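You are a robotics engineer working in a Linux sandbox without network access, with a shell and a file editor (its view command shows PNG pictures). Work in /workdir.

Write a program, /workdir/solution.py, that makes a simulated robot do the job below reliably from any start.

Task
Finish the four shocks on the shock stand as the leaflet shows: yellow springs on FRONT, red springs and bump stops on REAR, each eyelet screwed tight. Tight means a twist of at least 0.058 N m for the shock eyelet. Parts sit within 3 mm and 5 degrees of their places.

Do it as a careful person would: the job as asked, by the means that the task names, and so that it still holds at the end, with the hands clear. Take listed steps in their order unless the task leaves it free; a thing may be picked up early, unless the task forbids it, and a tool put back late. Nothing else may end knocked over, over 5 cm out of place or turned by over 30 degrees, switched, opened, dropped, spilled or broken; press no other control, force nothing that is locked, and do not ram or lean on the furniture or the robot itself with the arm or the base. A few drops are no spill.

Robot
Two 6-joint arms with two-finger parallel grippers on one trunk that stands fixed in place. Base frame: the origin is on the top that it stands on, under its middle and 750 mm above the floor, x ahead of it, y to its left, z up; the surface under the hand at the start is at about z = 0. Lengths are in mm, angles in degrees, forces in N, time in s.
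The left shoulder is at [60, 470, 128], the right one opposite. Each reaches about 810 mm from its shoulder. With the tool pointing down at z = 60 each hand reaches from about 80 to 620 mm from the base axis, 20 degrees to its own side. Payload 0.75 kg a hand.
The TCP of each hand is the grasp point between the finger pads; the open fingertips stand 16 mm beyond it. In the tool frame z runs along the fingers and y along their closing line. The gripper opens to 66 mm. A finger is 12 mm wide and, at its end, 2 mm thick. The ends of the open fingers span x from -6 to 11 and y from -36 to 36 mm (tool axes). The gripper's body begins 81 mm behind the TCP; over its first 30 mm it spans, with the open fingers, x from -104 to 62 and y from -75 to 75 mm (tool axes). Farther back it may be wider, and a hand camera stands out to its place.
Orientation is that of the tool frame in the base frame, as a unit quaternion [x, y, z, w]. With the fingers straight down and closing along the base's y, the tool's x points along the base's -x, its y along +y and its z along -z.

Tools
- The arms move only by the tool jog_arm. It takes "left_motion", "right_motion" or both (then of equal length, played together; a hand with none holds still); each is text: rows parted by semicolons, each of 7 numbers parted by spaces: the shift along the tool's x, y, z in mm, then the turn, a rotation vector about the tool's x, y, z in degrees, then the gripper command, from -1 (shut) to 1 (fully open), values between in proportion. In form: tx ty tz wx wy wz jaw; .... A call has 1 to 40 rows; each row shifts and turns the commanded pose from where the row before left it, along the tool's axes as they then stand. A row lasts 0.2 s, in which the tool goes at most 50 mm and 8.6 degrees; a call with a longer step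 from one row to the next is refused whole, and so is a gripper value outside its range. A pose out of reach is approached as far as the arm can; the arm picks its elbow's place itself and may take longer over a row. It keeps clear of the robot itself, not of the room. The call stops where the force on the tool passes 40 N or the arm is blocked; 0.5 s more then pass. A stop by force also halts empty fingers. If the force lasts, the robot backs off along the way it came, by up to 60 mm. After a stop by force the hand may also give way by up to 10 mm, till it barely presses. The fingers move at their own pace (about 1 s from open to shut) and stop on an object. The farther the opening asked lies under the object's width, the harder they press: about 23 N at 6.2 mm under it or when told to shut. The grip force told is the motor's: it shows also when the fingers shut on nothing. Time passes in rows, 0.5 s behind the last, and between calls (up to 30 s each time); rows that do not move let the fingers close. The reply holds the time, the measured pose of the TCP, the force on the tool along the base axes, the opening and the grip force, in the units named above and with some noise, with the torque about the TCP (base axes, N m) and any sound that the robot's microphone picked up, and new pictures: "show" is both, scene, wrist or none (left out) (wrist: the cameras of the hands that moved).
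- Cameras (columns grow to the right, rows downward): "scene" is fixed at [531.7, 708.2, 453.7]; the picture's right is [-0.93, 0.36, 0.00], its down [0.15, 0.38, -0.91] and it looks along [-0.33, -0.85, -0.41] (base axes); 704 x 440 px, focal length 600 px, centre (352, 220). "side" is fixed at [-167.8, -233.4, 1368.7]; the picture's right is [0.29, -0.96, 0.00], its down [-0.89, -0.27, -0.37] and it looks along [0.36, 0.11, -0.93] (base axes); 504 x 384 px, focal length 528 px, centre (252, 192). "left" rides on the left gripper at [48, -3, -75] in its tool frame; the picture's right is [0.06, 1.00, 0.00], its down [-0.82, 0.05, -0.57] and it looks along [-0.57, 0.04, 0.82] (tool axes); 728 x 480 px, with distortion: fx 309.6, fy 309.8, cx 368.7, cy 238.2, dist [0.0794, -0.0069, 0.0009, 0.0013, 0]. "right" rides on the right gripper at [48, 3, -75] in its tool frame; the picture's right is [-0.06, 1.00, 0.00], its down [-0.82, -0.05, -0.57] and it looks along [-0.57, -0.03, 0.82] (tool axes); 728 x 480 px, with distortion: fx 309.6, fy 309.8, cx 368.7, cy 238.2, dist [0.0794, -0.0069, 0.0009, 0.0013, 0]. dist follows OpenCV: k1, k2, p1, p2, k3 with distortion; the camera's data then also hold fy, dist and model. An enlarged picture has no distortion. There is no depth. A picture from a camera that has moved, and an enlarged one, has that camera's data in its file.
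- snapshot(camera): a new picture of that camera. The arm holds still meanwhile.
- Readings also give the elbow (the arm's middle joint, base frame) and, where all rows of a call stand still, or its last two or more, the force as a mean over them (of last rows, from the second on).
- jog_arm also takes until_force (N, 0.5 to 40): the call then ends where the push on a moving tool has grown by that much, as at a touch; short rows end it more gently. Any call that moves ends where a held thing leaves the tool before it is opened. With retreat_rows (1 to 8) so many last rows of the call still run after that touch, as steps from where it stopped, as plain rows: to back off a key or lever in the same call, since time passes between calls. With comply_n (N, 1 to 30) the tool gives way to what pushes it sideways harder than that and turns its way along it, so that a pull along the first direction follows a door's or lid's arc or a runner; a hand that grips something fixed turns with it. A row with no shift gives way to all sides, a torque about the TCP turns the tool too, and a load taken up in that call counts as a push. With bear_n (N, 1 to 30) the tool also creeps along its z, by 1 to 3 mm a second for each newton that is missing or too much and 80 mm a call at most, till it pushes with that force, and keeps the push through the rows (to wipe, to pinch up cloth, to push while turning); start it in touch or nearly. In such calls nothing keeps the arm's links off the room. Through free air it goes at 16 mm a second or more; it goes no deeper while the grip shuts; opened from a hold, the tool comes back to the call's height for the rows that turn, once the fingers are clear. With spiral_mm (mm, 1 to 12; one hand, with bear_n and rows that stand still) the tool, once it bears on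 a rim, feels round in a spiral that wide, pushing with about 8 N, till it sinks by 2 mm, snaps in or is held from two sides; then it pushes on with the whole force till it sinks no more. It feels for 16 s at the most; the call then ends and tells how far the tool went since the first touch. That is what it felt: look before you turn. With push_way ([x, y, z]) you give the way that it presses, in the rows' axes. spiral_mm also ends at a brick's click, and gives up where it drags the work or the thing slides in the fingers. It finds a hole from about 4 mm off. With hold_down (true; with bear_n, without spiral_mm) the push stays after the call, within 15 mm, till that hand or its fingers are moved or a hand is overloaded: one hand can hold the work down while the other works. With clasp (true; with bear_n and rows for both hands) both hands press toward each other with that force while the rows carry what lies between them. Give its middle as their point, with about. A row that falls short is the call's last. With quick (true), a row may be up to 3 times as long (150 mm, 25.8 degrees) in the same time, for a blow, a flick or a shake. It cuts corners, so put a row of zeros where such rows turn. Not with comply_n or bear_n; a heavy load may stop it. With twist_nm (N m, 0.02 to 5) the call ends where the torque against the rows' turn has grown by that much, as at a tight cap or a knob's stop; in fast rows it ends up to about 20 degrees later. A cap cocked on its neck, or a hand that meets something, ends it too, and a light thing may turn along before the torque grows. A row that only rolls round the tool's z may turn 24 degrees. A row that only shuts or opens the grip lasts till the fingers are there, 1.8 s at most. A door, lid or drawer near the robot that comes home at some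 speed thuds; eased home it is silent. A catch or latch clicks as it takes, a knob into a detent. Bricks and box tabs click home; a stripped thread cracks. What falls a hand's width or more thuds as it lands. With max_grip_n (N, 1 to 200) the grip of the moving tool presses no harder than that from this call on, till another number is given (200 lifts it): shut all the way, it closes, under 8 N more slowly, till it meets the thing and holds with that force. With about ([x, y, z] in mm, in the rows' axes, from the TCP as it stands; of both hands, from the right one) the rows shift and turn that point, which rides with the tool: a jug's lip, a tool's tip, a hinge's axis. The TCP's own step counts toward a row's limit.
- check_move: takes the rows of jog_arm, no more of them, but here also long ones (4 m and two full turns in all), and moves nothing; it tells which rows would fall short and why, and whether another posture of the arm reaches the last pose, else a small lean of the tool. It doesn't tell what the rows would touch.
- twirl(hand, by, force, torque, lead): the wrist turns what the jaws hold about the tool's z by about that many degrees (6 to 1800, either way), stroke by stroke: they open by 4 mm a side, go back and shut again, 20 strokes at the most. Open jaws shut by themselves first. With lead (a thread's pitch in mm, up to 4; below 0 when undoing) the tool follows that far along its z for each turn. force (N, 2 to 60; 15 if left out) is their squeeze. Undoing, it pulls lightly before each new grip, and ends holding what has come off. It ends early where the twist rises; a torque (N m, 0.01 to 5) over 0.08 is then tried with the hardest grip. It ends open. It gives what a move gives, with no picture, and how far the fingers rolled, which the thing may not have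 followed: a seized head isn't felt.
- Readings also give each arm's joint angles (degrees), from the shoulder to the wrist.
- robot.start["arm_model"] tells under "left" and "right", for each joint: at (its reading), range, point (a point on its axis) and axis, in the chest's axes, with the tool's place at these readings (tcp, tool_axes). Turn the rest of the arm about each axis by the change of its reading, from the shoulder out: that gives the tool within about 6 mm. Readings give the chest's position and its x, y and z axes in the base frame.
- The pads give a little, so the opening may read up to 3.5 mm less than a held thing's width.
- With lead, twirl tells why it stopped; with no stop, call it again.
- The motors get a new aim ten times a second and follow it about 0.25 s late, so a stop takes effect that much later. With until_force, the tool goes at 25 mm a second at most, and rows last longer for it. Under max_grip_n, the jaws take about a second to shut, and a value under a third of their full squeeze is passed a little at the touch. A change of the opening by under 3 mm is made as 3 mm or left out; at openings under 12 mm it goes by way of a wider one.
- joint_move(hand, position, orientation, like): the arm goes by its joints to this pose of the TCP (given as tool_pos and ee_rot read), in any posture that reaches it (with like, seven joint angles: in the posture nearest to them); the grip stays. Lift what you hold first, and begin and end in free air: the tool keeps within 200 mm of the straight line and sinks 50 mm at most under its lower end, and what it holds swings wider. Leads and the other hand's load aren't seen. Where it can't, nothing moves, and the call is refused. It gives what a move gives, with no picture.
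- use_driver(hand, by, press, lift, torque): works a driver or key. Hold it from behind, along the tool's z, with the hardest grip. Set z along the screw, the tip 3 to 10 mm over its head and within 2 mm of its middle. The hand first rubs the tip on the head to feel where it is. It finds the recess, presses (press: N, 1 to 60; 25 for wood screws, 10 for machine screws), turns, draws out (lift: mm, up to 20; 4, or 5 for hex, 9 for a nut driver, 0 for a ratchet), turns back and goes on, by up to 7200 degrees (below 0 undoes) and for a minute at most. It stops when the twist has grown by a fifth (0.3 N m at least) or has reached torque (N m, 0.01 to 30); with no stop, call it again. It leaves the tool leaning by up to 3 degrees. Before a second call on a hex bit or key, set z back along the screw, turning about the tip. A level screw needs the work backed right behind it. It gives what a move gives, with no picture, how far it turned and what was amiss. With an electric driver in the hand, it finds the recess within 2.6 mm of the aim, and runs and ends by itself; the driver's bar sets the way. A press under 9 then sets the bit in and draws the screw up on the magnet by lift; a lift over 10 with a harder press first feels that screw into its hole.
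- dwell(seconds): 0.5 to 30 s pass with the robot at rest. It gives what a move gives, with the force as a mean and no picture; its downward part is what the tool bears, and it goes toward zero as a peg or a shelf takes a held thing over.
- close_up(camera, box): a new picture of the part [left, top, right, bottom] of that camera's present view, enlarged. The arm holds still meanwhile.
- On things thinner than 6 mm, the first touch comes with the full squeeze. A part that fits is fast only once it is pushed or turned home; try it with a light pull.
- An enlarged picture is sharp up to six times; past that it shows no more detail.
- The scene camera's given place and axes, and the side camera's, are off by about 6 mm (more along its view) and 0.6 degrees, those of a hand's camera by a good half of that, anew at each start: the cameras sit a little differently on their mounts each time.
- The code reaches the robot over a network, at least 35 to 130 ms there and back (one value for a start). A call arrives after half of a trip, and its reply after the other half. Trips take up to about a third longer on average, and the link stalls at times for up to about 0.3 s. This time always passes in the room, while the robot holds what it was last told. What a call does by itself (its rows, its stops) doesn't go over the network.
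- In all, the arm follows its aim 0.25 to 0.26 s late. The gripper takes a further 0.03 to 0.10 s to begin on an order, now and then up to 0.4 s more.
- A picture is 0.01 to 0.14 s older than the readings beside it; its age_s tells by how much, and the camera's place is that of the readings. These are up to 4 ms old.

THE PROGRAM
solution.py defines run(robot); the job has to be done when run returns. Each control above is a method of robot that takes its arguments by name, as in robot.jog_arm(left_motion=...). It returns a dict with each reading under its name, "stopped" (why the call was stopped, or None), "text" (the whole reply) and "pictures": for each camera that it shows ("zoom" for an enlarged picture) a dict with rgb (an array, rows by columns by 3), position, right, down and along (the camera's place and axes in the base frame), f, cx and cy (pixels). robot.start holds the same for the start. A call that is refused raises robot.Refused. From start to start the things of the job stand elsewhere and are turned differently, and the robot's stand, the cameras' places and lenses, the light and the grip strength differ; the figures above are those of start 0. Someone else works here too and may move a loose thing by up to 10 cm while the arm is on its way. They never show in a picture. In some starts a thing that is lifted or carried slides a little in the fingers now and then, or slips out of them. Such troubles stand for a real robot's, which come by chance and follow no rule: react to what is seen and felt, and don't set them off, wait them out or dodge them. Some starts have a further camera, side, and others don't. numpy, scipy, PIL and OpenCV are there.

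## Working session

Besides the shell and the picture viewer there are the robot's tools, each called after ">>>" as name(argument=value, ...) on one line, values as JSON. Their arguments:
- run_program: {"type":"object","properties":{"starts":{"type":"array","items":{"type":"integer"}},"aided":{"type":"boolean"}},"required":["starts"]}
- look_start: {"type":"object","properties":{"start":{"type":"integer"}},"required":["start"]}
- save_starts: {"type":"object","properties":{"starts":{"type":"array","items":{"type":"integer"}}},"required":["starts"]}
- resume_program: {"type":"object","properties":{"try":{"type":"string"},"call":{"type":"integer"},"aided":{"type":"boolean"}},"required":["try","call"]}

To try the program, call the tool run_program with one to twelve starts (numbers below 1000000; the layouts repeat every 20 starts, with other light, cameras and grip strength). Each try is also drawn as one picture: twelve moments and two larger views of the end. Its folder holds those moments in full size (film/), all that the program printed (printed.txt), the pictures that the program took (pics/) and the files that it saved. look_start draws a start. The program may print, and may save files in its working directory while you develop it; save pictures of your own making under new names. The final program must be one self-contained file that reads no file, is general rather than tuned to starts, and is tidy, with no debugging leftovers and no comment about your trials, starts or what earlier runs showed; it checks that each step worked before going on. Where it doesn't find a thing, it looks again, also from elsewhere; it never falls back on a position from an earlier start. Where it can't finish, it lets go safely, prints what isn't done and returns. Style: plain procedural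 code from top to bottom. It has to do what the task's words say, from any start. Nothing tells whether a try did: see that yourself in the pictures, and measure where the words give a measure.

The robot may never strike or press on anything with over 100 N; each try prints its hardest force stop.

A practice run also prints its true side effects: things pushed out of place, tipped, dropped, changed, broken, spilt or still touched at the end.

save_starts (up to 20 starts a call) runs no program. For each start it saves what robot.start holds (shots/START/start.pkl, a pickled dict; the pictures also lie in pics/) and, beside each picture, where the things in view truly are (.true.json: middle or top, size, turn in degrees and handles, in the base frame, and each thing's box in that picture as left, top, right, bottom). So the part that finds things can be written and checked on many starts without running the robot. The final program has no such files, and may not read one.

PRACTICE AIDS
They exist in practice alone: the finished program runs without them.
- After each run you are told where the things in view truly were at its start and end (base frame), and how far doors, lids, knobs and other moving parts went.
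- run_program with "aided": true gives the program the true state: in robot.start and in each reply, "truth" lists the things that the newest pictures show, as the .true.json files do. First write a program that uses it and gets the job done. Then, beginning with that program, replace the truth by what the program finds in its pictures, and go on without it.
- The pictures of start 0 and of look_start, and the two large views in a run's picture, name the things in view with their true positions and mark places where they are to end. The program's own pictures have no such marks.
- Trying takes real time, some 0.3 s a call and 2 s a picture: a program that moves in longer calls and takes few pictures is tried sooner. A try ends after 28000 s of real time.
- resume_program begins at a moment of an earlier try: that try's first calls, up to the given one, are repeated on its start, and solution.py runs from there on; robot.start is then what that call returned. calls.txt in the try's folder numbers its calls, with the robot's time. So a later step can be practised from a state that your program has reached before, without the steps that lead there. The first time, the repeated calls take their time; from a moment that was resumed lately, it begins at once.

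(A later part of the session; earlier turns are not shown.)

```bash
cd /workdir; cat src/p3_room.py src/p4_shapes.py
```

```text
# ---------------------------------------------------------------- obstacles and ways round them

PAD = np.array([2.5, 0.0, 16.0])
TRAVEL_HEIGHT = 108.0


def hand_points(opening):
    """Points on the skin of the fingers and of the gripper's body, in the tool's frame."""
    points = []
    for back in (0, 3, 6, 9, 12, 16, 20, 24, 28, 33, 38, 44, 50, 57, 64, 71, 78, 86):
        for across in (-1, 0, 1):
            for out in (0, 2 + 0.21 * back):
                points += [[PAD[0] + across * (5.3 + 0.26 * back), side * (opening / 2 + out), PAD[2] - back]
                           for side in (-1, 1)]
    for left, right, half, low, high in ((-38, 28, 75, -78, -125), (28, 62, 10, -75, -97), (-112, -40, 32, -90, -142)):
        xs, ys = (np.linspace(a, b, int((b - a) / 8) + 2) for a, b in ((left, right), (-half, half)))
        points += [[x, y, low] for x in xs for y in ys]
        points += [[x, y, z] for x in (left, right) for y in ys[::3] for z in ((low + high) / 2, high)]
    points += [[40 * np.cos(angle), 40 * np.sin(angle), z] for angle in np.arange(8) * np.pi / 4 for z in (-160, -215)]
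    return np.array(points)


def part_points(part):
    """Points round a part, in the frame in which its pose is given."""
    shape = SHAPES[part["kind"]]
    angles = np.arange(12) * np.pi / 6
    ring = np.c_[np.cos(angles), np.sin(angles), np.zeros(12)] * shape["radius"]
    levels = np.linspace(-0.5, 0.5, int(shape["height"] / 15) + 2) * shape["height"]
    return apply(part["pose"], np.vstack([ring + Z * level for level in levels]))


def carried_points(hand):
    arm = ARM[hand]
    if arm["held"] is None:
        return hand_points(arm["opening"])
    return np.vstack([hand_points(arm["gap"]), part_points(arm["held"])])


def obstacles(leave_out=()):
    """Upright cylinders (x, y, radius, top) round the loose things and the shocks."""
    rows = [[0.0, 0.0, 50.0, 900.0]] + [[*ARM[hand]["shoulder"][:2], 110.0, 170.0] for hand in HANDS]
    rows += WORLD["lumps"]
    for part in WORLD["parts"]:
        if not any(part is other for other in leave_out):
            points = part_points(part)
            radius = np.linalg.norm(points[:, :2] - part["pose"][:2, 3], axis=1).max()
            rows.append([*part["pose"][:2, 3], radius, points[:, 2].max()])
    for shock in WORLD["shocks"]:
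        if not any(shock is other for other in leave_out):
            rows += [[*shock["foot"][:2], radius, top] for radius, top in shock_outline(shock)]
    return np.array(rows)


def beyond_box(points, box):
    """How far points lie outside a box (lower and upper corner) as seen from above; negative inside."""
    outside = np.maximum(box[0] - points[..., :2], points[..., :2] - box[1])
    return np.linalg.norm(np.maximum(outside, 0), axis=-1) + np.minimum(outside.max(-1), 0)


def apart(beside, above):
    return np.hypot(np.maximum(beside, 0), np.maximum(above, 0)) + np.minimum(np.maximum(beside, above), 0)


def clearance(points, cylinders):
    """The distance from each point to the nearest thing that stands on the table or the board."""
    low, high = points[:, :2].min(0), points[:, :2].max(0)
    near = cylinders[beyond_box(cylinders, (low, high)) < cylinders[:, 2] + 30]
    result = np.full(len(points), 30.0)
    if len(near):
        beside = np.linalg.norm(points[:, None, :2] - near[:, :2], axis=2) - near[:, 2]
        result = np.minimum(result, apart(beside, points[:, 2:] - near[:, 3]).min(1))
    return np.minimum(result, apart(beyond_box(points, WORLD["stand"]), points[:, 2] - STAND_Z))


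def headroom(points):
    """The distance from each point to the table or the board."""
    return np.minimum(points[:, 2], apart(beyond_box(points, WORLD["board"]), points[:, 2] - MAT_Z))


def outreach(points):
    """How deep points go into the space of the leaflet, which leans back, or of what stands beside the board."""
    foot, right, left = WORLD["leaflet"]
    x, y, z = points.T
    ahead = np.minimum(x - foot + 10 - 0.55 * z, np.minimum(y - right, left - y) + 20)
    aside = np.maximum(y - WORLD["board"][1][1], WORLD["board"][0][1] - y) - 70
    return max(0.0, 2 * ahead.max(), np.minimum(aside, 125 - z).max())


def column(hand, tool, height):
    """The joint angles along the vertical from a pose up to a height above it."""
    return [angles_for(hand, leaned(hand, lifted(tool, rise)) if rise else tool)
            for rise in np.linspace(0, height, int(height / 12) + 2)]


def plan_travel(hand, goal):
    """Legs straight up, across by the joints, and straight down, which keep clear of everything."""
    start, points, cylinders = true_tool(hand), carried_points(hand), obstacles()
    lowest = [apply(tool, points)[:, 2].min() for tool in (start, goal)]
    best = None
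    for level in TRAVEL_HEIGHT + np.array([8, 40, 60, 75, 90, 110, 135]):
        up, down = (column(hand, tool, max(level - low, 0)) for tool, low in zip((start, goal), lowest))
        across = np.linspace(up[-1], down[-1], int(np.abs(up[-1] - down[-1]) @ [14, 14, 10, 6, 6, 3]) + 2)
        clouds = [apply(tool_at(hand, angles), points) for angles in across]
        room = min(min(clearance(cloud, cylinders).min(), cloud[:, 2].min() - TRAVEL_HEIGHT + 20) for cloud in clouds)
        room -= max(outreach(cloud) for cloud in clouds) / 5
        if best is None or room > best[0] + 1:
            best = room, [leg for leg in (up, across, down[::-1]) if np.ptp(leg, axis=0).max() > 1e-4]
        if room >= 15:
            break
    if best[0] < 2:
        raise Trouble("the %s hand has no free way" % hand)
    return best[1]


def travel(hand, goal, rest=1):
    if not ARM[hand]["in step"]:
        tool = true_tool(hand)
        lowest = apply(tool, carried_points(hand))[:, 2].min()
        follow(hand, [column(hand, tool, max(TRAVEL_HEIGHT + 70 - lowest, 0))])
        get_in_step(hand)
    if WORLD["working"] not in (None, hand):
        park(WORLD["working"])
    WORLD["working"] = hand
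    follow(hand, plan_travel(hand, goal), rest=rest)


def park(hand):
    travel(hand, pose(downward(-SIDE[hand] * 30 * DEG), [230, SIDE[hand] * 370, 260]))
    WORLD["working"] = None


def sight_pose(hand, point, yaw, pitch, distance):
    """The pose of the tool from which its camera has a point ahead, above the fingers."""
    camera = pose(downward(yaw, pitch), [0, 0, 0]) @ camera_mount(hand)
    return pose(downward(yaw, pitch), point - apply(camera, unit(np.array([0, -0.12, 1])) * distance))


def look_at(hand, point, size, slant, earlier=(), leave_out=()):
    """An enlarged picture of a place, slanted so far from above and from another side than the earlier views."""
    now, points = joints(hand, ARM[hand]["read"]), carried_points(hand)
    cylinders, screens = obstacles(), obstacles(leave_out)
    choices = []
    for yaw in np.arange(18) * 20 * DEG:
        for pitch in 28 * DEG - slant + np.array([0, -10, 10]) * DEG:
            for distance in (190, 230, 270, 310):
                tool = sight_pose(hand, point, yaw, pitch, distance)
                if reach_margin(hand, tool) < 3 * DEG:
                    continue
                cloud = apply(tool, points)
                if cloud[:, 2].min() < TRAVEL_HEIGHT + 10 or clearance(cloud, cylinders).min() < 20:
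                    continue
                way = unit((tool @ camera_mount(hand))[:3, 3] - point)
                sight = clearance(point + np.outer(np.arange(20, 160, 7), way), screens).min()
                turns = [np.arccos(min(way @ unit(view["camera"][:3, 3] - point), 1)) for view in earlier]
                cost = (np.abs(angles_for(hand, tool) - now) @ [1, 1, 1, 0.5, 0.5, 0.5] + distance / 150
                        + 3 * abs(np.arccos(way[2]) - slant) + outreach(cloud) / 10 + 0.3 * max(0, 14 - sight)
                        + 8 * sum(max(0, 45 * DEG - turn) for turn in turns))
                choices.append((cost, tool))
                break
    if not choices:
        raise Trouble("the %s hand cannot look at that place" % hand)
    travel(hand, min(choices, key=lambda choice: choice[0])[1], rest=3)
    return enlarge(look(hand), point, size)
# ---------------------------------------------------------------- the shapes of the parts

def turned(profile):
    """A solid of revolution from its outline (radius, height), which runs upward on the outside.

    Its curves are rows of point, tangent, thickness and length: the rims, and the axes of its cylinders.
    """
    profile, curves = np.array(profile, float), []
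    for (radius, low), (next_radius, high) in zip(profile, np.roll(profile, -1, 0)):
        count = int(3.2 * radius) + 8
        for angle in np.arange(count) * 2 * np.pi / count if radius else ():
            outward = np.array([np.cos(angle), np.sin(angle), 0])
            curves.append([*(outward * radius + Z * low), *np.cross(Z, outward), 0, 2 * np.pi * radius / count])
        if radius == next_radius and high > low + 1:
            count = int((high - low) / 2) + 1
            curves += [[0, 0, low + (i + 0.5) * (high - low) / count, *Z, side * radius, (high - low) / count]
                       for i in range(count) for side in (-1, 1)]
    corner = np.array([-1, profile[:, 1].min() - 0.5])
    outline = np.round((np.where(profile == 0, [-1, 0], profile) - corner) * 20).astype(np.int32)
    section = cv2.fillPoly(np.zeros(outline.max(0)[::-1] + 10, np.uint8), [outline], 1)
    return {"curves": np.array(curves), "solids": [(np.eye(4), cv2.erode(section, np.ones((5, 5))), corner)]}


def coil(height, turns, radius=11.0, wire=0.74, closed=1.0):
    """A coil spring with closed ends."""
    along = np.linspace(0, turns, int(turns * 18))
    ends = np.array([wire, wire + 2 * wire * closed])
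    heights = np.interp(along, [0, closed, turns - closed, turns], np.r_[ends, height - ends[::-1]]) - height / 2
    points = np.c_[radius * np.cos(2 * np.pi * along), radius * np.sin(2 * np.pi * along), heights]
    sides = wire * (-1) ** np.arange(len(along))
    return {"curves": np.c_[points, unit(np.gradient(points, axis=0)), sides, np.full(len(along), 2.0)], "solids": []}


def placed(shape, frame):
    curves = shape["curves"]
    return {"curves": np.c_[apply(frame, curves[:, :3]), curves[:, 3:6] @ frame[:3, :3].T, curves[:, 6:]],
            "solids": [(local @ inverse(frame), section, corner) for local, section, corner in shape["solids"]]}


def joined(*pieces):
    return {"curves": np.vstack([piece["curves"] for piece in pieces]),
            "solids": [solid for piece in pieces for solid in piece["solids"]]}


def shock_shape(body, tip):
    """A bare shock whose body and shaft reach so high above the stand."""
    return turned([(0, 0), (12, 0), (12, 10.9), (9.45, 11.9), (9.45, body - 1.8), (7.8, body), (6.5, body),
                   (6.5, body + 4.8), (5.5, body + 6), (2, body + 6), (2, tip - 0.9), (1.1, tip), (0, tip)])


SHAPES = {
    "collar": dict(turned([(10.35, -4.5), (13.2, -4.5), (13.5, -4.2), (13.5, 4.2), (13.2, 4.5), (10.35, 4.5),
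                           (9.8, 3.85), (9.8, -3.85)]), radius=13.5, height=9.0),
    "bump stop": dict(turned([(3.15, -6), (5.7, -6), (6.5, -5.2), (6.5, 5.2), (5.7, 6), (3.15, 6), (2.25, 5.1),
                              (2.25, -5.1)]), radius=6.5, height=12.0),
    "short spring": dict(coil(62, 9), radius=12.0, height=62.0),
    "long spring": dict(coil(76, 11), radius=12.0, height=76.0),
    "cup": dict(turned([(3.5, -6.1), (8.9, -6.1), (9.9, -5.2), (9.9, -2.6), (13, -2.6), (13, 6.1), (2.25, 6.1),
                        (2.25, -4.95)]), radius=13.0, height=12.2),
    "eyelet": dict(joined(turned([(3.1, -14.2), (5.5, -14.2), (5.5, -0.75), (3, 2.5), (0, 2.5), (0, -12)]),
                          placed(turned([(1.5, -3.5), (4.35, -3.5), (7.5, -3.5), (7.5, 3.5), (4.35, 3.5), (1.5, 3.5)]),
                                 pose(rot(X * np.pi / 2), Z * 6.7))), radius=7.5, height=28.4),
    "FRONT": dict(shock_shape(52, 99.3), body=52.0, tip=99.3, spring="short spring"),
    "REAR": dict(shock_shape(62, 113.3), body=62.0, tip=113.3, spring="long spring")}


def seat_level(kind, shock):
    """The height of a part's underside when it is in its place on a shock."""
    shape = SHAPES[shock["kind"]]
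    spring_top = 21 + SHAPES[shape["spring"]]["height"]
    return STAND_Z + {"collar": 12, "bump stop": shape["body"] + 6, shape["spring"]: 21, "cup": spring_top - 3.5,
                      "eyelet": spring_top + 8.7}[kind]


def tip_level(shock):
    return STAND_Z + SHAPES[shock["kind"]]["tip"]


def entry_level(kind, shock):
    """The height of a part's underside where its close fit on the shock begins."""
    return STAND_Z + SHAPES[shock["kind"]]["body"] if kind == "collar" or "spring" in kind else tip_level(shock)


def shock_outline(shock):
    """Radius and top of cylinders that enclose a shock as it now is."""
    return [(12.0, STAND_Z + 12), (9.5, STAND_Z + SHAPES[shock["kind"]]["body"] + 6), (5.0, tip_level(shock))] + [
        (SHAPES[kind]["radius"], level + SHAPES[kind]["height"]) for kind, level in shock["parts"].items()]


def stand_shape():
    """The four shocks with the plain round parts that they carry, in the stand's frame."""
    pieces = []
    for shock in WORLD["shocks"]:
        pieces.append(placed(SHAPES[shock["kind"]], shift(Y * shock["along"])))
        pieces += [placed(SHAPES[kind], shift([0, shock["along"], level + SHAPES[kind]["height"] / 2 - STAND_Z]))
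                   for kind, level in shock["parts"].items() if kind in ("collar", "bump stop", "cup")]
    return joined(*pieces)


# ---------------------------------------------------------------- fitting a shape to the edges in pictures

def edge_field(view):
    """Thin ridges along the picture's edges, as vectors of twice their direction and a length of up to one."""
    if "edges" not in view:
        image = cv2.GaussianBlur(np.log(view["rgb"].astype(np.float32) + 20), (0, 0), 1.0)
        across, down = (cv2.Sobel(image, -1, *order, scale=0.125) for order in ((1, 0), (0, 1)))
        field = np.dstack([(across ** 2 - down ** 2).mean(2), 2 * (across * down).mean(2)])
        strength = np.linalg.norm(field, axis=2) + 1e-9
        ridges = cv2.morphologyEx(np.sqrt(strength), cv2.MORPH_TOPHAT, np.ones((7, 7))) ** 2
        floor = 0.005 ** 2 + 12 * cv2.blur(np.minimum(ridges, 4 * np.median(ridges)), (25, 25))
        view["edges"] = field * (ridges / strength / (cv2.dilate(ridges, np.ones((3, 3))) + floor))[..., None]
    return view["edges"]


def visible_edges(shape, frame, view, screens=()):
    """Points on a shape's edges that a view shows, the directions across them, and the lengths they stand for."""
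    curves, eye = shape["curves"], view["camera"][:3, 3]
    points, tangents, thickness = apply(frame, curves[:, :3]), curves[:, 3:6] @ frame[:3, :3].T, curves[:, 6:7]
    across = np.cross(tangents, eye - points)
    lean = np.clip(thickness / (np.linalg.norm(across, axis=1, keepdims=True) + 1e-6), -1, 1)
    points = points + thickness * (np.sqrt(1 - lean ** 2) * unit(across) + lean * np.cross(unit(across), tangents))
    toward = unit(eye - points)
    across = np.cross(tangents, toward)
    seen = in_picture(view, project(view, points), 4) & ~behind_fingers(view, points) & (np.abs(lean[:, 0]) < 1)
    for other, place in [(shape, frame), *screens]:
        for local, section, corner in other["solids"]:
            local = local @ inverse(place)
            start, way = apply(local, points[seen]), toward[seen] @ local[:3, :3].T
            steps = np.r_[0.4, 0.8, 1.4, np.arange(2.2, 12, 1.2), np.arange(12, 90, 3)]
            x, y, z = (start[:, i:i + 1] + way[:, i:i + 1] * steps for i in range(3))
            columns = np.clip((np.hypot(x, y) - corner[0]) * 20, 0, section.shape[1] - 1).astype(int)
            rows = np.clip((z - corner[1]) * 20, 0, len(section) - 1).astype(int)
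            seen[seen] = ~section[rows, columns].any(1)
    return points[seen], unit(across[seen]), (curves[:, 7] * np.linalg.norm(across, axis=1))[seen]


def edge_match(view, field, points, across, moves):
    """How well the field agrees with each edge point for each move, given as multiples of some directions."""
    amounts, directions = moves
    pixels = project(view, points)
    normals = unit(project(view, points + across) - pixels)
    slopes = np.stack([project(view, points + direction) - pixels for direction in directions], 1)
    values = sample(field, pixels[:, None].astype(np.float32) + amounts.astype(np.float32) @ slopes.astype(np.float32))
    return (values[..., 0] * (normals[:, :1] ** 2 - normals[:, 1:] ** 2)
            + values[..., 1] * 2 * normals[:, :1] * normals[:, 1:])


def fit_shape(shape, frame, views, spread, axes=np.eye(3), screens=()):
    """Draws a pose onto the edges near it. spread is how far it may be off along and about the axes (mm, degrees).

    Returns the pose, the length of edge that it explains less that which is missing, and the share that is there.
    """
    start, own = frame, np.kron(np.eye(2), frame[:3, :3].T @ axes)
    prior = own * (np.repeat([1, DEG], 3) * spread) ** -2 @ own.T
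    for width in np.geomspace(1.2, 0.16, 12):
        normal, pull, found, total = prior.copy(), np.zeros(6), 0.0, 1e-6
        offsets = np.linspace(-2.5, 2.5, 2 * int(width * 20) + 11) * width
        for view in views:
            points, across, lengths = visible_edges(shape, frame, view, screens)
            if len(points) == 0:
                continue
            match = edge_match(view, edge_field(view), points, across, (offsets[:, None], [across]))
            match = np.maximum(match, 0) ** 2 * np.exp(-0.5 * (offsets / width) ** 2)
            weight = lengths * match.max(1)
            miss = match @ offsets / (match.sum(1) + 1e-6)
            slope = np.c_[across @ frame[:3, :3], np.cross(points - frame[:3, 3], across) @ frame[:3, :3]]
            normal += slope.T * weight @ slope / (2 * width + 0.7) ** 2
            pull += slope.T * weight @ miss / (2 * width + 0.7) ** 2
            found, total = found + weight.sum(), total + lengths.sum()
        drift = inverse(start) @ frame
        change = np.linalg.solve(normal, 1.4 * pull - prior @ np.r_[drift[:3, 3], rotvec(drift[:3, :3])])
        frame = frame @ pose(rot(change[3:]), change[:3])
    return frame, found - 0.2 * total, found / total


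def search(shape, frames, views, spans, spread, axes=np.eye(3), screens=()):
    """Tries poses at all shifts up to plus and minus the spans, and fits those that match the edges best."""
    counts = [int(np.linalg.norm(span) / 1.2) for span in spans]
    moves = 1.2 * np.stack(np.meshgrid(*[np.arange(-count, count + 1) for count in counts]), -1).reshape(-1, len(spans))
    directions, guesses = unit(np.array(spans)), []
    fields = [cv2.GaussianBlur(edge_field(view), (0, 0),
                               0.7 * view["f"] / np.linalg.norm(view["camera"][:3, 3] - frames[0][:3, 3]))
              for view in views]
    for frame in frames:
        scores = np.zeros(len(moves))
        for view, field in zip(views, fields):
            points, across, lengths = visible_edges(shape, frame, view, screens)
            if len(points):
                scores += lengths @ edge_match(view, field, points, across, (moves, directions)) / lengths.sum() ** 0.6
        guesses.append((scores.max(), shift(moves[scores.argmax()] @ directions) @ frame))
    guesses.sort(key=lambda guess: -guess[0])
    return max((fit_shape(shape, frame, views, spread, axes, screens) for _, frame in guesses[:6]),
               key=lambda fit: fit[1])


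def attitudes(kind):
    """The ways in which a part may stand, lean or lie."""
    def tipped(tilts, count, spins):
        return [rot(Z * turn) @ rot(X * tilt * DEG) @ rot(Z * spin * DEG) for tilt in tilts for spin in spins
                for turn in np.linspace(0, 2 * np.pi, int(count * np.sin(tilt * DEG)) + 1, endpoint=False)]
    if kind == "eyelet":
        return tipped([0], 1, range(0, 180, 15)) + tipped([97], 24, [0]) + tipped([80], 24, [90])
    if "spring" in kind:
        return tipped([0], 1, range(0, 360, 30)) + tipped([90], 40, range(0, 360, 120))
    return tipped(range(0, 181 if kind == "cup" else 91, 15), 24, [0])


def lowest_point(shape, rotation):
    return ((shape["curves"][:, :3] @ rotation[2]) - np.abs(shape["curves"][:, 6]) * (not shape["solids"])).min()


def find_pose(kind, views, place, levels, reach):
    """The best fit of a part that rests on one of the levels near a place."""
    shape = SHAPES[kind]
    frames = [pose(rotation, [*place[:2], level - lowest_point(shape, rotation)])
              for rotation in attitudes(kind) for level in levels]
    return search(shape, frames, views, [X * reach, Y * reach], [5, 5, 5, 30, 30, 30])
```

```bash
cd /workdir; cat src/p5_survey.py
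```

```text
# ---------------------------------------------------------------- finding things

# Where each camera looks to get an overview: x, y to the hand's own side, yaw and pitch in degrees, distance.
OVERVIEW = ((280, 40, 0, 15, 290), (400, 40, -180, 30, 290), (400, 160, -180, 30, 290), (280, 280, -90, 0, 340),
            (440, 280, -90, 30, 290), (480, 280, 60, 30, 340), (360, 280, 120, 30, 290), (320, 320, 30, 30, 290),
            (280, 240, 0, 0, 340))
SHOCK_PLACES = (-84.0, -28.0, 28.0, 84.0)
PEG_TOP = MAT_Z + 28
CELL = 1.5
CELLS = np.stack(np.meshgrid(np.arange(90, 660, CELL), np.arange(-570, 570, CELL), indexing="ij"), -1)


def mosaic(views, heights):
    """The table from above at the given heights, as the logarithm of its colour over that of the mat."""
    points = np.dstack([CELLS, np.broadcast_to(heights, CELLS.shape[:2])]).astype(np.float32)
    mat, layers = np.vstack([view["mat"][::5] for view in views]), []
    for view in views:
        image = np.log(view["rgb"].astype(np.float32) + 12)
        pixels, way = project(view, points), view["camera"][:3, 3] - points
        seen = in_picture(view, pixels) & (unit(way)[..., 2] > 0.55)
        seen[seen] = ~behind_fingers(view, points[seen])
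        reference = project(view, mat)[in_picture(view, project(view, mat)) & ~behind_fingers(view, mat)]
        if len(reference):
            layers.append(np.where(seen[..., None], sample(image - np.median(sample(image, reference), 0), pixels), np.nan))
    layers = np.sort(layers, 0)
    count = np.isfinite(layers[..., :1]).sum(0, keepdims=True)
    middle = np.take_along_axis(layers, (count - 1) // 2, 0) + np.take_along_axis(layers, count // 2, 0)
    return np.nan_to_num(middle[0] / 2, nan=-1.0).astype(np.float32)


def smooth(image, width):
    return cv2.GaussianBlur(image.astype(np.float32), (0, 0), width / CELL)


def find_board(views):
    """The corners of the board, a little outside its light blue mat."""
    image = mosaic(views, MAT_Z)
    blue = (np.abs(image[..., 0] - image[..., 2]) < 0.14) & (image.mean(2) > -0.5)
    _, labels, stats, _ = cv2.connectedComponentsWithStats(cv2.morphologyEx(np.uint8(blue), cv2.MORPH_OPEN, np.ones((5, 5))))
    if len(stats) < 2 or stats[1:, 4].max() * CELL ** 2 < 5e4:
        raise Trouble("the board is not to be seen")
    mat = labels == 1 + stats[1:, 4].argmax()
    rows, columns = (np.nonzero(counts > 0.4 * counts.max())[0] for counts in (mat.sum(1), mat.sum(0)))
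    return CELLS[rows[0], columns[0]] - 3.5, CELLS[rows[-1], columns[-1]] + 3.5


def oddity(image):
    """How a mosaic differs from its surroundings, taken along the nearest edge of the board."""
    usual = [np.median([np.roll(image, cells, axis) for cells in range(-32, 33, 4)], 0) for axis in (0, 1)]
    outside = np.maximum(WORLD["board"][0] - CELLS, CELLS - WORLD["board"][1])
    return image - np.where(outside[..., :1] < outside[..., 1:], *usual)


def likeness(low, high):
    """For each kind of part, a map of how much the mosaics at two heights look like it."""
    def near(values, middle, width):
        return np.exp(-0.5 * ((values - middle) / width) ** 2)

    def tint(image):
        return image[..., 0] - image[..., 1], image[..., 1] - image[..., 2]

    def warm(image, odd, hue, width, floor):
        red, yellow = tint(smooth(image, 1.5))
        strength = np.clip(np.minimum(red + yellow - floor, 2 * sum(tint(odd))), 0, 0.6)
        return strength * near(np.arctan2(yellow, red), hue * DEG, width * DEG)

    def white(image, odd):
        red, yellow = tint(smooth(image, 1.5))
        colour = near(red, 0.11, 0.06) * near(yellow, 0.05, 0.06) * (image.mean(2) > -0.1)
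        return np.clip(odd.mean(2), 0, 0.3) * colour * np.where(off_board < 20, 1, 0.3)

    def without_lines(values):
        steps = [np.round(20 * np.array([np.cos(turn), np.sin(turn)])).astype(int) for turn in np.arange(24) * np.pi / 24]
        lines = [np.minimum(np.roll(values, step, (0, 1)), np.roll(values, -step, (0, 1))) for step in steps]
        return np.maximum(values - 1.3 * np.max(lines, 0), 0)

    odd_low, odd_high, off_board = oddity(low), oddity(high), beyond_box(CELLS, WORLD["board"])
    red, yellow = tint(smooth(low, 1.5))
    dark = np.clip(np.abs(odd_low).max(2) * 1.5, 0, 0.5) * near(red, 0.08, 0.06) * near(yellow, 0.02, 0.08)
    return {"bump stop": smooth(np.clip(-red, 0, 0.4), 4) * 3,
            "long spring": smooth(warm(low, odd_low, 10, 14, 0.3) + warm(high, odd_high, 10, 14, 0.2), 6) * 2,
            "short spring": smooth(warm(low, odd_low, 70, 6, 0.3) + warm(high, odd_high, 70, 6, 0.2), 6) * 2,
            "collar": without_lines(smooth(warm(low, odd_low, 52, 12, np.where(off_board < -5, 0.1, 0.45)), 9) * 5),
            "eyelet": without_lines(smooth(np.maximum(white(low, odd_low), white(high, odd_high)), 4) * 6),
            "cup": without_lines(smooth(dark * np.clip(-4 * low.mean(2) - 0.8, 0, 1), 7) * 3)}


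def distance_map(place):
    return np.linalg.norm(CELLS - place[:2], axis=2)


def strongest_spot(values, size):
    """The height and the middle of the strongest spot of a map, which is then wiped off it."""
    top = np.unravel_index(values.argmax(), values.shape)
    strength, distance = values[top], distance_map(CELLS[top])
    weight = np.maximum(values - 0.6 * strength, 0) * (distance < size) + 1e-12
    values[distance < size + 4] = 0
    return strength, np.tensordot(weight, CELLS) / weight.sum()


def place_stand(frame):
    corners = apply(frame, [[x, y, 0] for x in (-36, 36) for y in (-120, 120)])[:, :2]
    WORLD.update({"stand frame": frame, "stand": (corners.min(0), corners.max(0))})
    for shock in WORLD["shocks"]:
        shock["foot"] = apply(frame, Y * shock["along"])


def fit_stand(views, reach, screens=()):
    """Corrects the stand's pose by the edges of its shocks. Returns whether they were there."""
    frames = [WORLD["stand frame"] @ pose(rot(Z * turn), [0, 0, 0])
              for turn in np.linspace(-1, 1, 2 * int(reach / 6) + 3)[1:-1] * reach / 3 * DEG]
    frame, score, share = search(stand_shape(), frames, views, [X * reach, Y * reach], [3, 3, 0.1, 0.1, 0.1, 0.7],
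                                 screens=screens)
    note("stand", frame[:3, 3] - WORLD["stand frame"][:3, 3], rotvec(frame[:3, :3]) / DEG, score, share)  #D
    if share > 0.16:
        place_stand(pose(rot(Z * heading(frame)), [*frame[:2, 3], STAND_Z]))
    return share > 0.16


def find_stand(views):
    """Finds the row of blue caps, takes the end with the red label for REAR, and looks closely at both ends."""
    image = mosaic(views, STAND_Z + 8)
    blue = smooth(np.clip(image[..., 2] - image[..., 0] - 0.1, 0, 0.4), 8) * (beyond_box(CELLS, WORLD["board"]) < 0)
    best = (-1.0, None)
    for turn in np.arange(-90, 90, 1.5) * DEG:
        steps = np.round(np.outer(SHOCK_PLACES, rot(Z * turn)[:2, 1]) / CELL).astype(int)
        row = sum(np.sqrt(np.abs(np.roll(blue, step, (0, 1)))) for step in steps)
        if row.max() > best[0]:
            best = (row.max(), pose(rot(Z * turn), [*CELLS.reshape(-1, 2)[row.argmax()], STAND_Z]))
    local = (CELLS - best[1][:2, 3]) @ best[1][:2, :2]
    redness = (image[..., 0] - 2 * image[..., 1] + image[..., 2]) * (np.abs(local) < [32, 110]).all(2)
    WORLD["shocks"] = WORLD["shocks"] or [{"kind": "REAR" if along < 0 else "FRONT", "along": along, "parts": {}}
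                                          for along in SHOCK_PLACES]
    place_stand(best[1] @ pose(rot(Z * np.pi * (np.sum(redness * local[..., 1]) > 0)), [0, 0, 0]))
    hand, close = WORLD["working"], []
    for shock in WORLD["shocks"][1:3]:
        close.append(look_at(hand, shock["foot"] + Z * 50, 190, 35 * DEG, close, WORLD["shocks"]))
    if not fit_stand(close, 15):
        raise Trouble("the shock stand is not to be seen")
    WORLD["stand found"] = True


def find_leaflet(image):
    """Where the white foot of the leaflet begins behind the board, and its right and left ends."""
    white = (image[..., 0] - image[..., 2] < 0.3) & (image.mean(2) > -0.2) & (CELLS[..., 0] > WORLD["board"][1][0] + 8)
    places = CELLS[cv2.morphologyEx(np.uint8(white), cv2.MORPH_OPEN, np.ones((3, 30))) > 0]
    if len(places) > 300:
        foot = np.percentile(places[:, 0], 1)
        WORLD["leaflet"] = (foot, *np.percentile(places[places[:, 0] < foot + 60, 1], [0.5, 99.5]))


def ground_level(places):
    return np.where(beyond_box(places, WORLD["stand"]) < -6, STAND_Z,
                    np.where(beyond_box(places, WORLD["board"]) < 0, MAT_Z, 0))


def guess_part(kind):
    """Adds the likeliest place left on the maps to the list of loose parts."""
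    shape = SHAPES[kind]
    strength, place = strongest_spot(WORLD["maps"][kind], shape["radius"] + shape["height"] / 4 + 7)
    for values in WORLD["maps"].values():
        values[distance_map(place) < shape["radius"] + 14] *= 0.3
    WORLD["parts"].append({"kind": kind, "pose": shift([*place, ground_level(place) + shape["height"] / 2]),
                           "strength": strength, "seen": False, "failed grips": []})


def missing(kind):
    return [shock for shock in WORLD["shocks"] if kind in PARTS_OF[shock["kind"]] and kind not in shock["parts"]]


def take_overview():
    """Pictures of the whole board from both hands, from somewhat other places each time."""
    views, turn = [], (0, 18, -18)[WORLD["surveys"] % 3]
    WORLD["surveys"] += 1
    for hand in HANDS[::-1] if WORLD["working"] == "right" else HANDS:
        for x, y, yaw, pitch, distance in OVERVIEW:
            tool = leaned(hand, sight_pose(hand, np.array([x + turn, y * SIDE[hand], MAT_Z]),
                                           (yaw + turn) * SIDE[hand] * DEG, pitch * DEG, distance))
            if turn == 0 or reach_margin(hand, tool) > 0:
                travel(hand, tool, rest=3)
                views.append(look(hand))
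    return [view if len(view["mat"]) else locate(view) for view in views]


def survey():
    """Finds the board and the stand, the likely places of the loose parts, and what else stands on the mat."""
    views = take_overview()
    dump("views%d.pkl" % WORLD["surveys"], (state(), views))  #D
    if not WORLD["stand found"]:
        WORLD["board"] = find_board(views)
        find_stand(views)
    low, high = (mosaic(views, ground_level(CELLS) + height) for height in (6, 24))
    find_leaflet(low)
    off_board, off_stand = beyond_box(CELLS, WORLD["board"]), beyond_box(CELLS, WORLD["stand"])
    WORLD.update(parts=[], lumps=[], maps=likeness(low, high))
    for kind, values in WORLD["maps"].items():
        astray = np.min([off_board - 45] + [distance_map(place) - 120 for lost, place in WORLD["lost"] if lost == kind], 0)
        values *= (1 + (np.maximum(astray, 0) / 25) ** 2) ** -0.7 * np.where(off_stand > 6, 1, 0.15)
        for place in [shock["foot"] for shock in WORLD["shocks"]] + [at for sought, at in WORLD["searched"] if sought == kind]:
            values[distance_map(place) < 18] *= 0.3
    for kind in WORLD["maps"]:
        for _ in missing(kind):
            guess_part(kind)
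    if WORLD["pegs"] is None:
        WORLD["pegs"] = [part["pose"][:2, 3] for part in WORLD["parts"] if part["kind"] not in ("collar", "cup")]
    beige = np.clip(low[..., 0] - low[..., 2], 0, 0.2) * (low.mean(2) > -0.25)
    beige = smooth(cv2.erode(beige, np.ones((5, 5))), 3) * (off_board < -12) * (off_stand > 15)
    for part in WORLD["parts"]:
        beige[distance_map(part["pose"][:3, 3]) < SHAPES[part["kind"]]["radius"] + 4] = 0
    while beige.max() > 0.085:
        WORLD["lumps"].append([*strongest_spot(beige, 12)[1], 10.0, PEG_TOP])


def examine(part):
    """Looks closely at a part from two sides and fits its pose. Returns whether it is there."""
    kind, place, views = part["kind"], part["pose"][:3, 3], []
    hand = WORLD["working"] if WORLD["working"] and abs(place[1]) < 60 else "left" if place[1] > 0 else "right"
    for slant in (12 * DEG, 35 * DEG):
        views.append(look_at(hand, place, 70 + 0.7 * SHAPES[kind]["height"], slant, views, [part]))
    levels = np.unique(ground_level(place[:2] + [[0, 0], [20, 0], [-20, 0], [0, 20], [0, -20]]))
    for reach in (8, 20):
        frame, score, share = find_pose(kind, views, place, levels, reach)
        if share > 0.33:
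            break
    note("examine", kind, place, frame[:3, 3], tilt_of(frame) / DEG, score, share)  #D
    keep("examine", dict(part), views, frame)  #D
    if share < 0.2 or score < 12:
        return False
    if kind not in ("cup", "eyelet") and frame[2, 2] < 0:
        frame = frame @ HALF_TURN
    if abs(frame[2, 2]) > np.cos(4 * DEG):
        frame[:3, :3] = align(frame[:3, 2], Z * np.sign(frame[2, 2])) @ frame[:3, :3]
    part.update(pose=frame, seen=True)
    room = SHAPES[kind]["radius"] + 5
    WORLD["lumps"] = [lump for lump in WORLD["lumps"] if np.linalg.norm(lump[:2] - frame[:2, 3]) > room]
    return True


def forget(part):
    WORLD["parts"] = [other for other in WORLD["parts"] if other is not part]


def find_part(kind):
    """The next loose part of a kind, freshly examined. Where it is not there, looks elsewhere and again."""
    guesses_left = 0
    for misses in range(24):
        parts = [part for part in WORLD["parts"] if part["kind"] == kind]
        if parts:
            part = min(parts, key=lambda part: part["pose"][1, 3] - 1000 * (part["strength"] == np.inf))
            if examine(part):
                return part
            forget(part)
            WORLD["lost" if part["seen"] else "searched"].append((kind, part["pose"][:3, 3]))
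            guesses_left += misses < 3 and part["strength"] < 0.6 and not part["seen"]
        if guesses_left:
            guesses_left -= 1
            guess_part(kind)
        else:
            survey()
            guesses_left = 5
    raise Trouble("a %s is not to be found" % kind)
```

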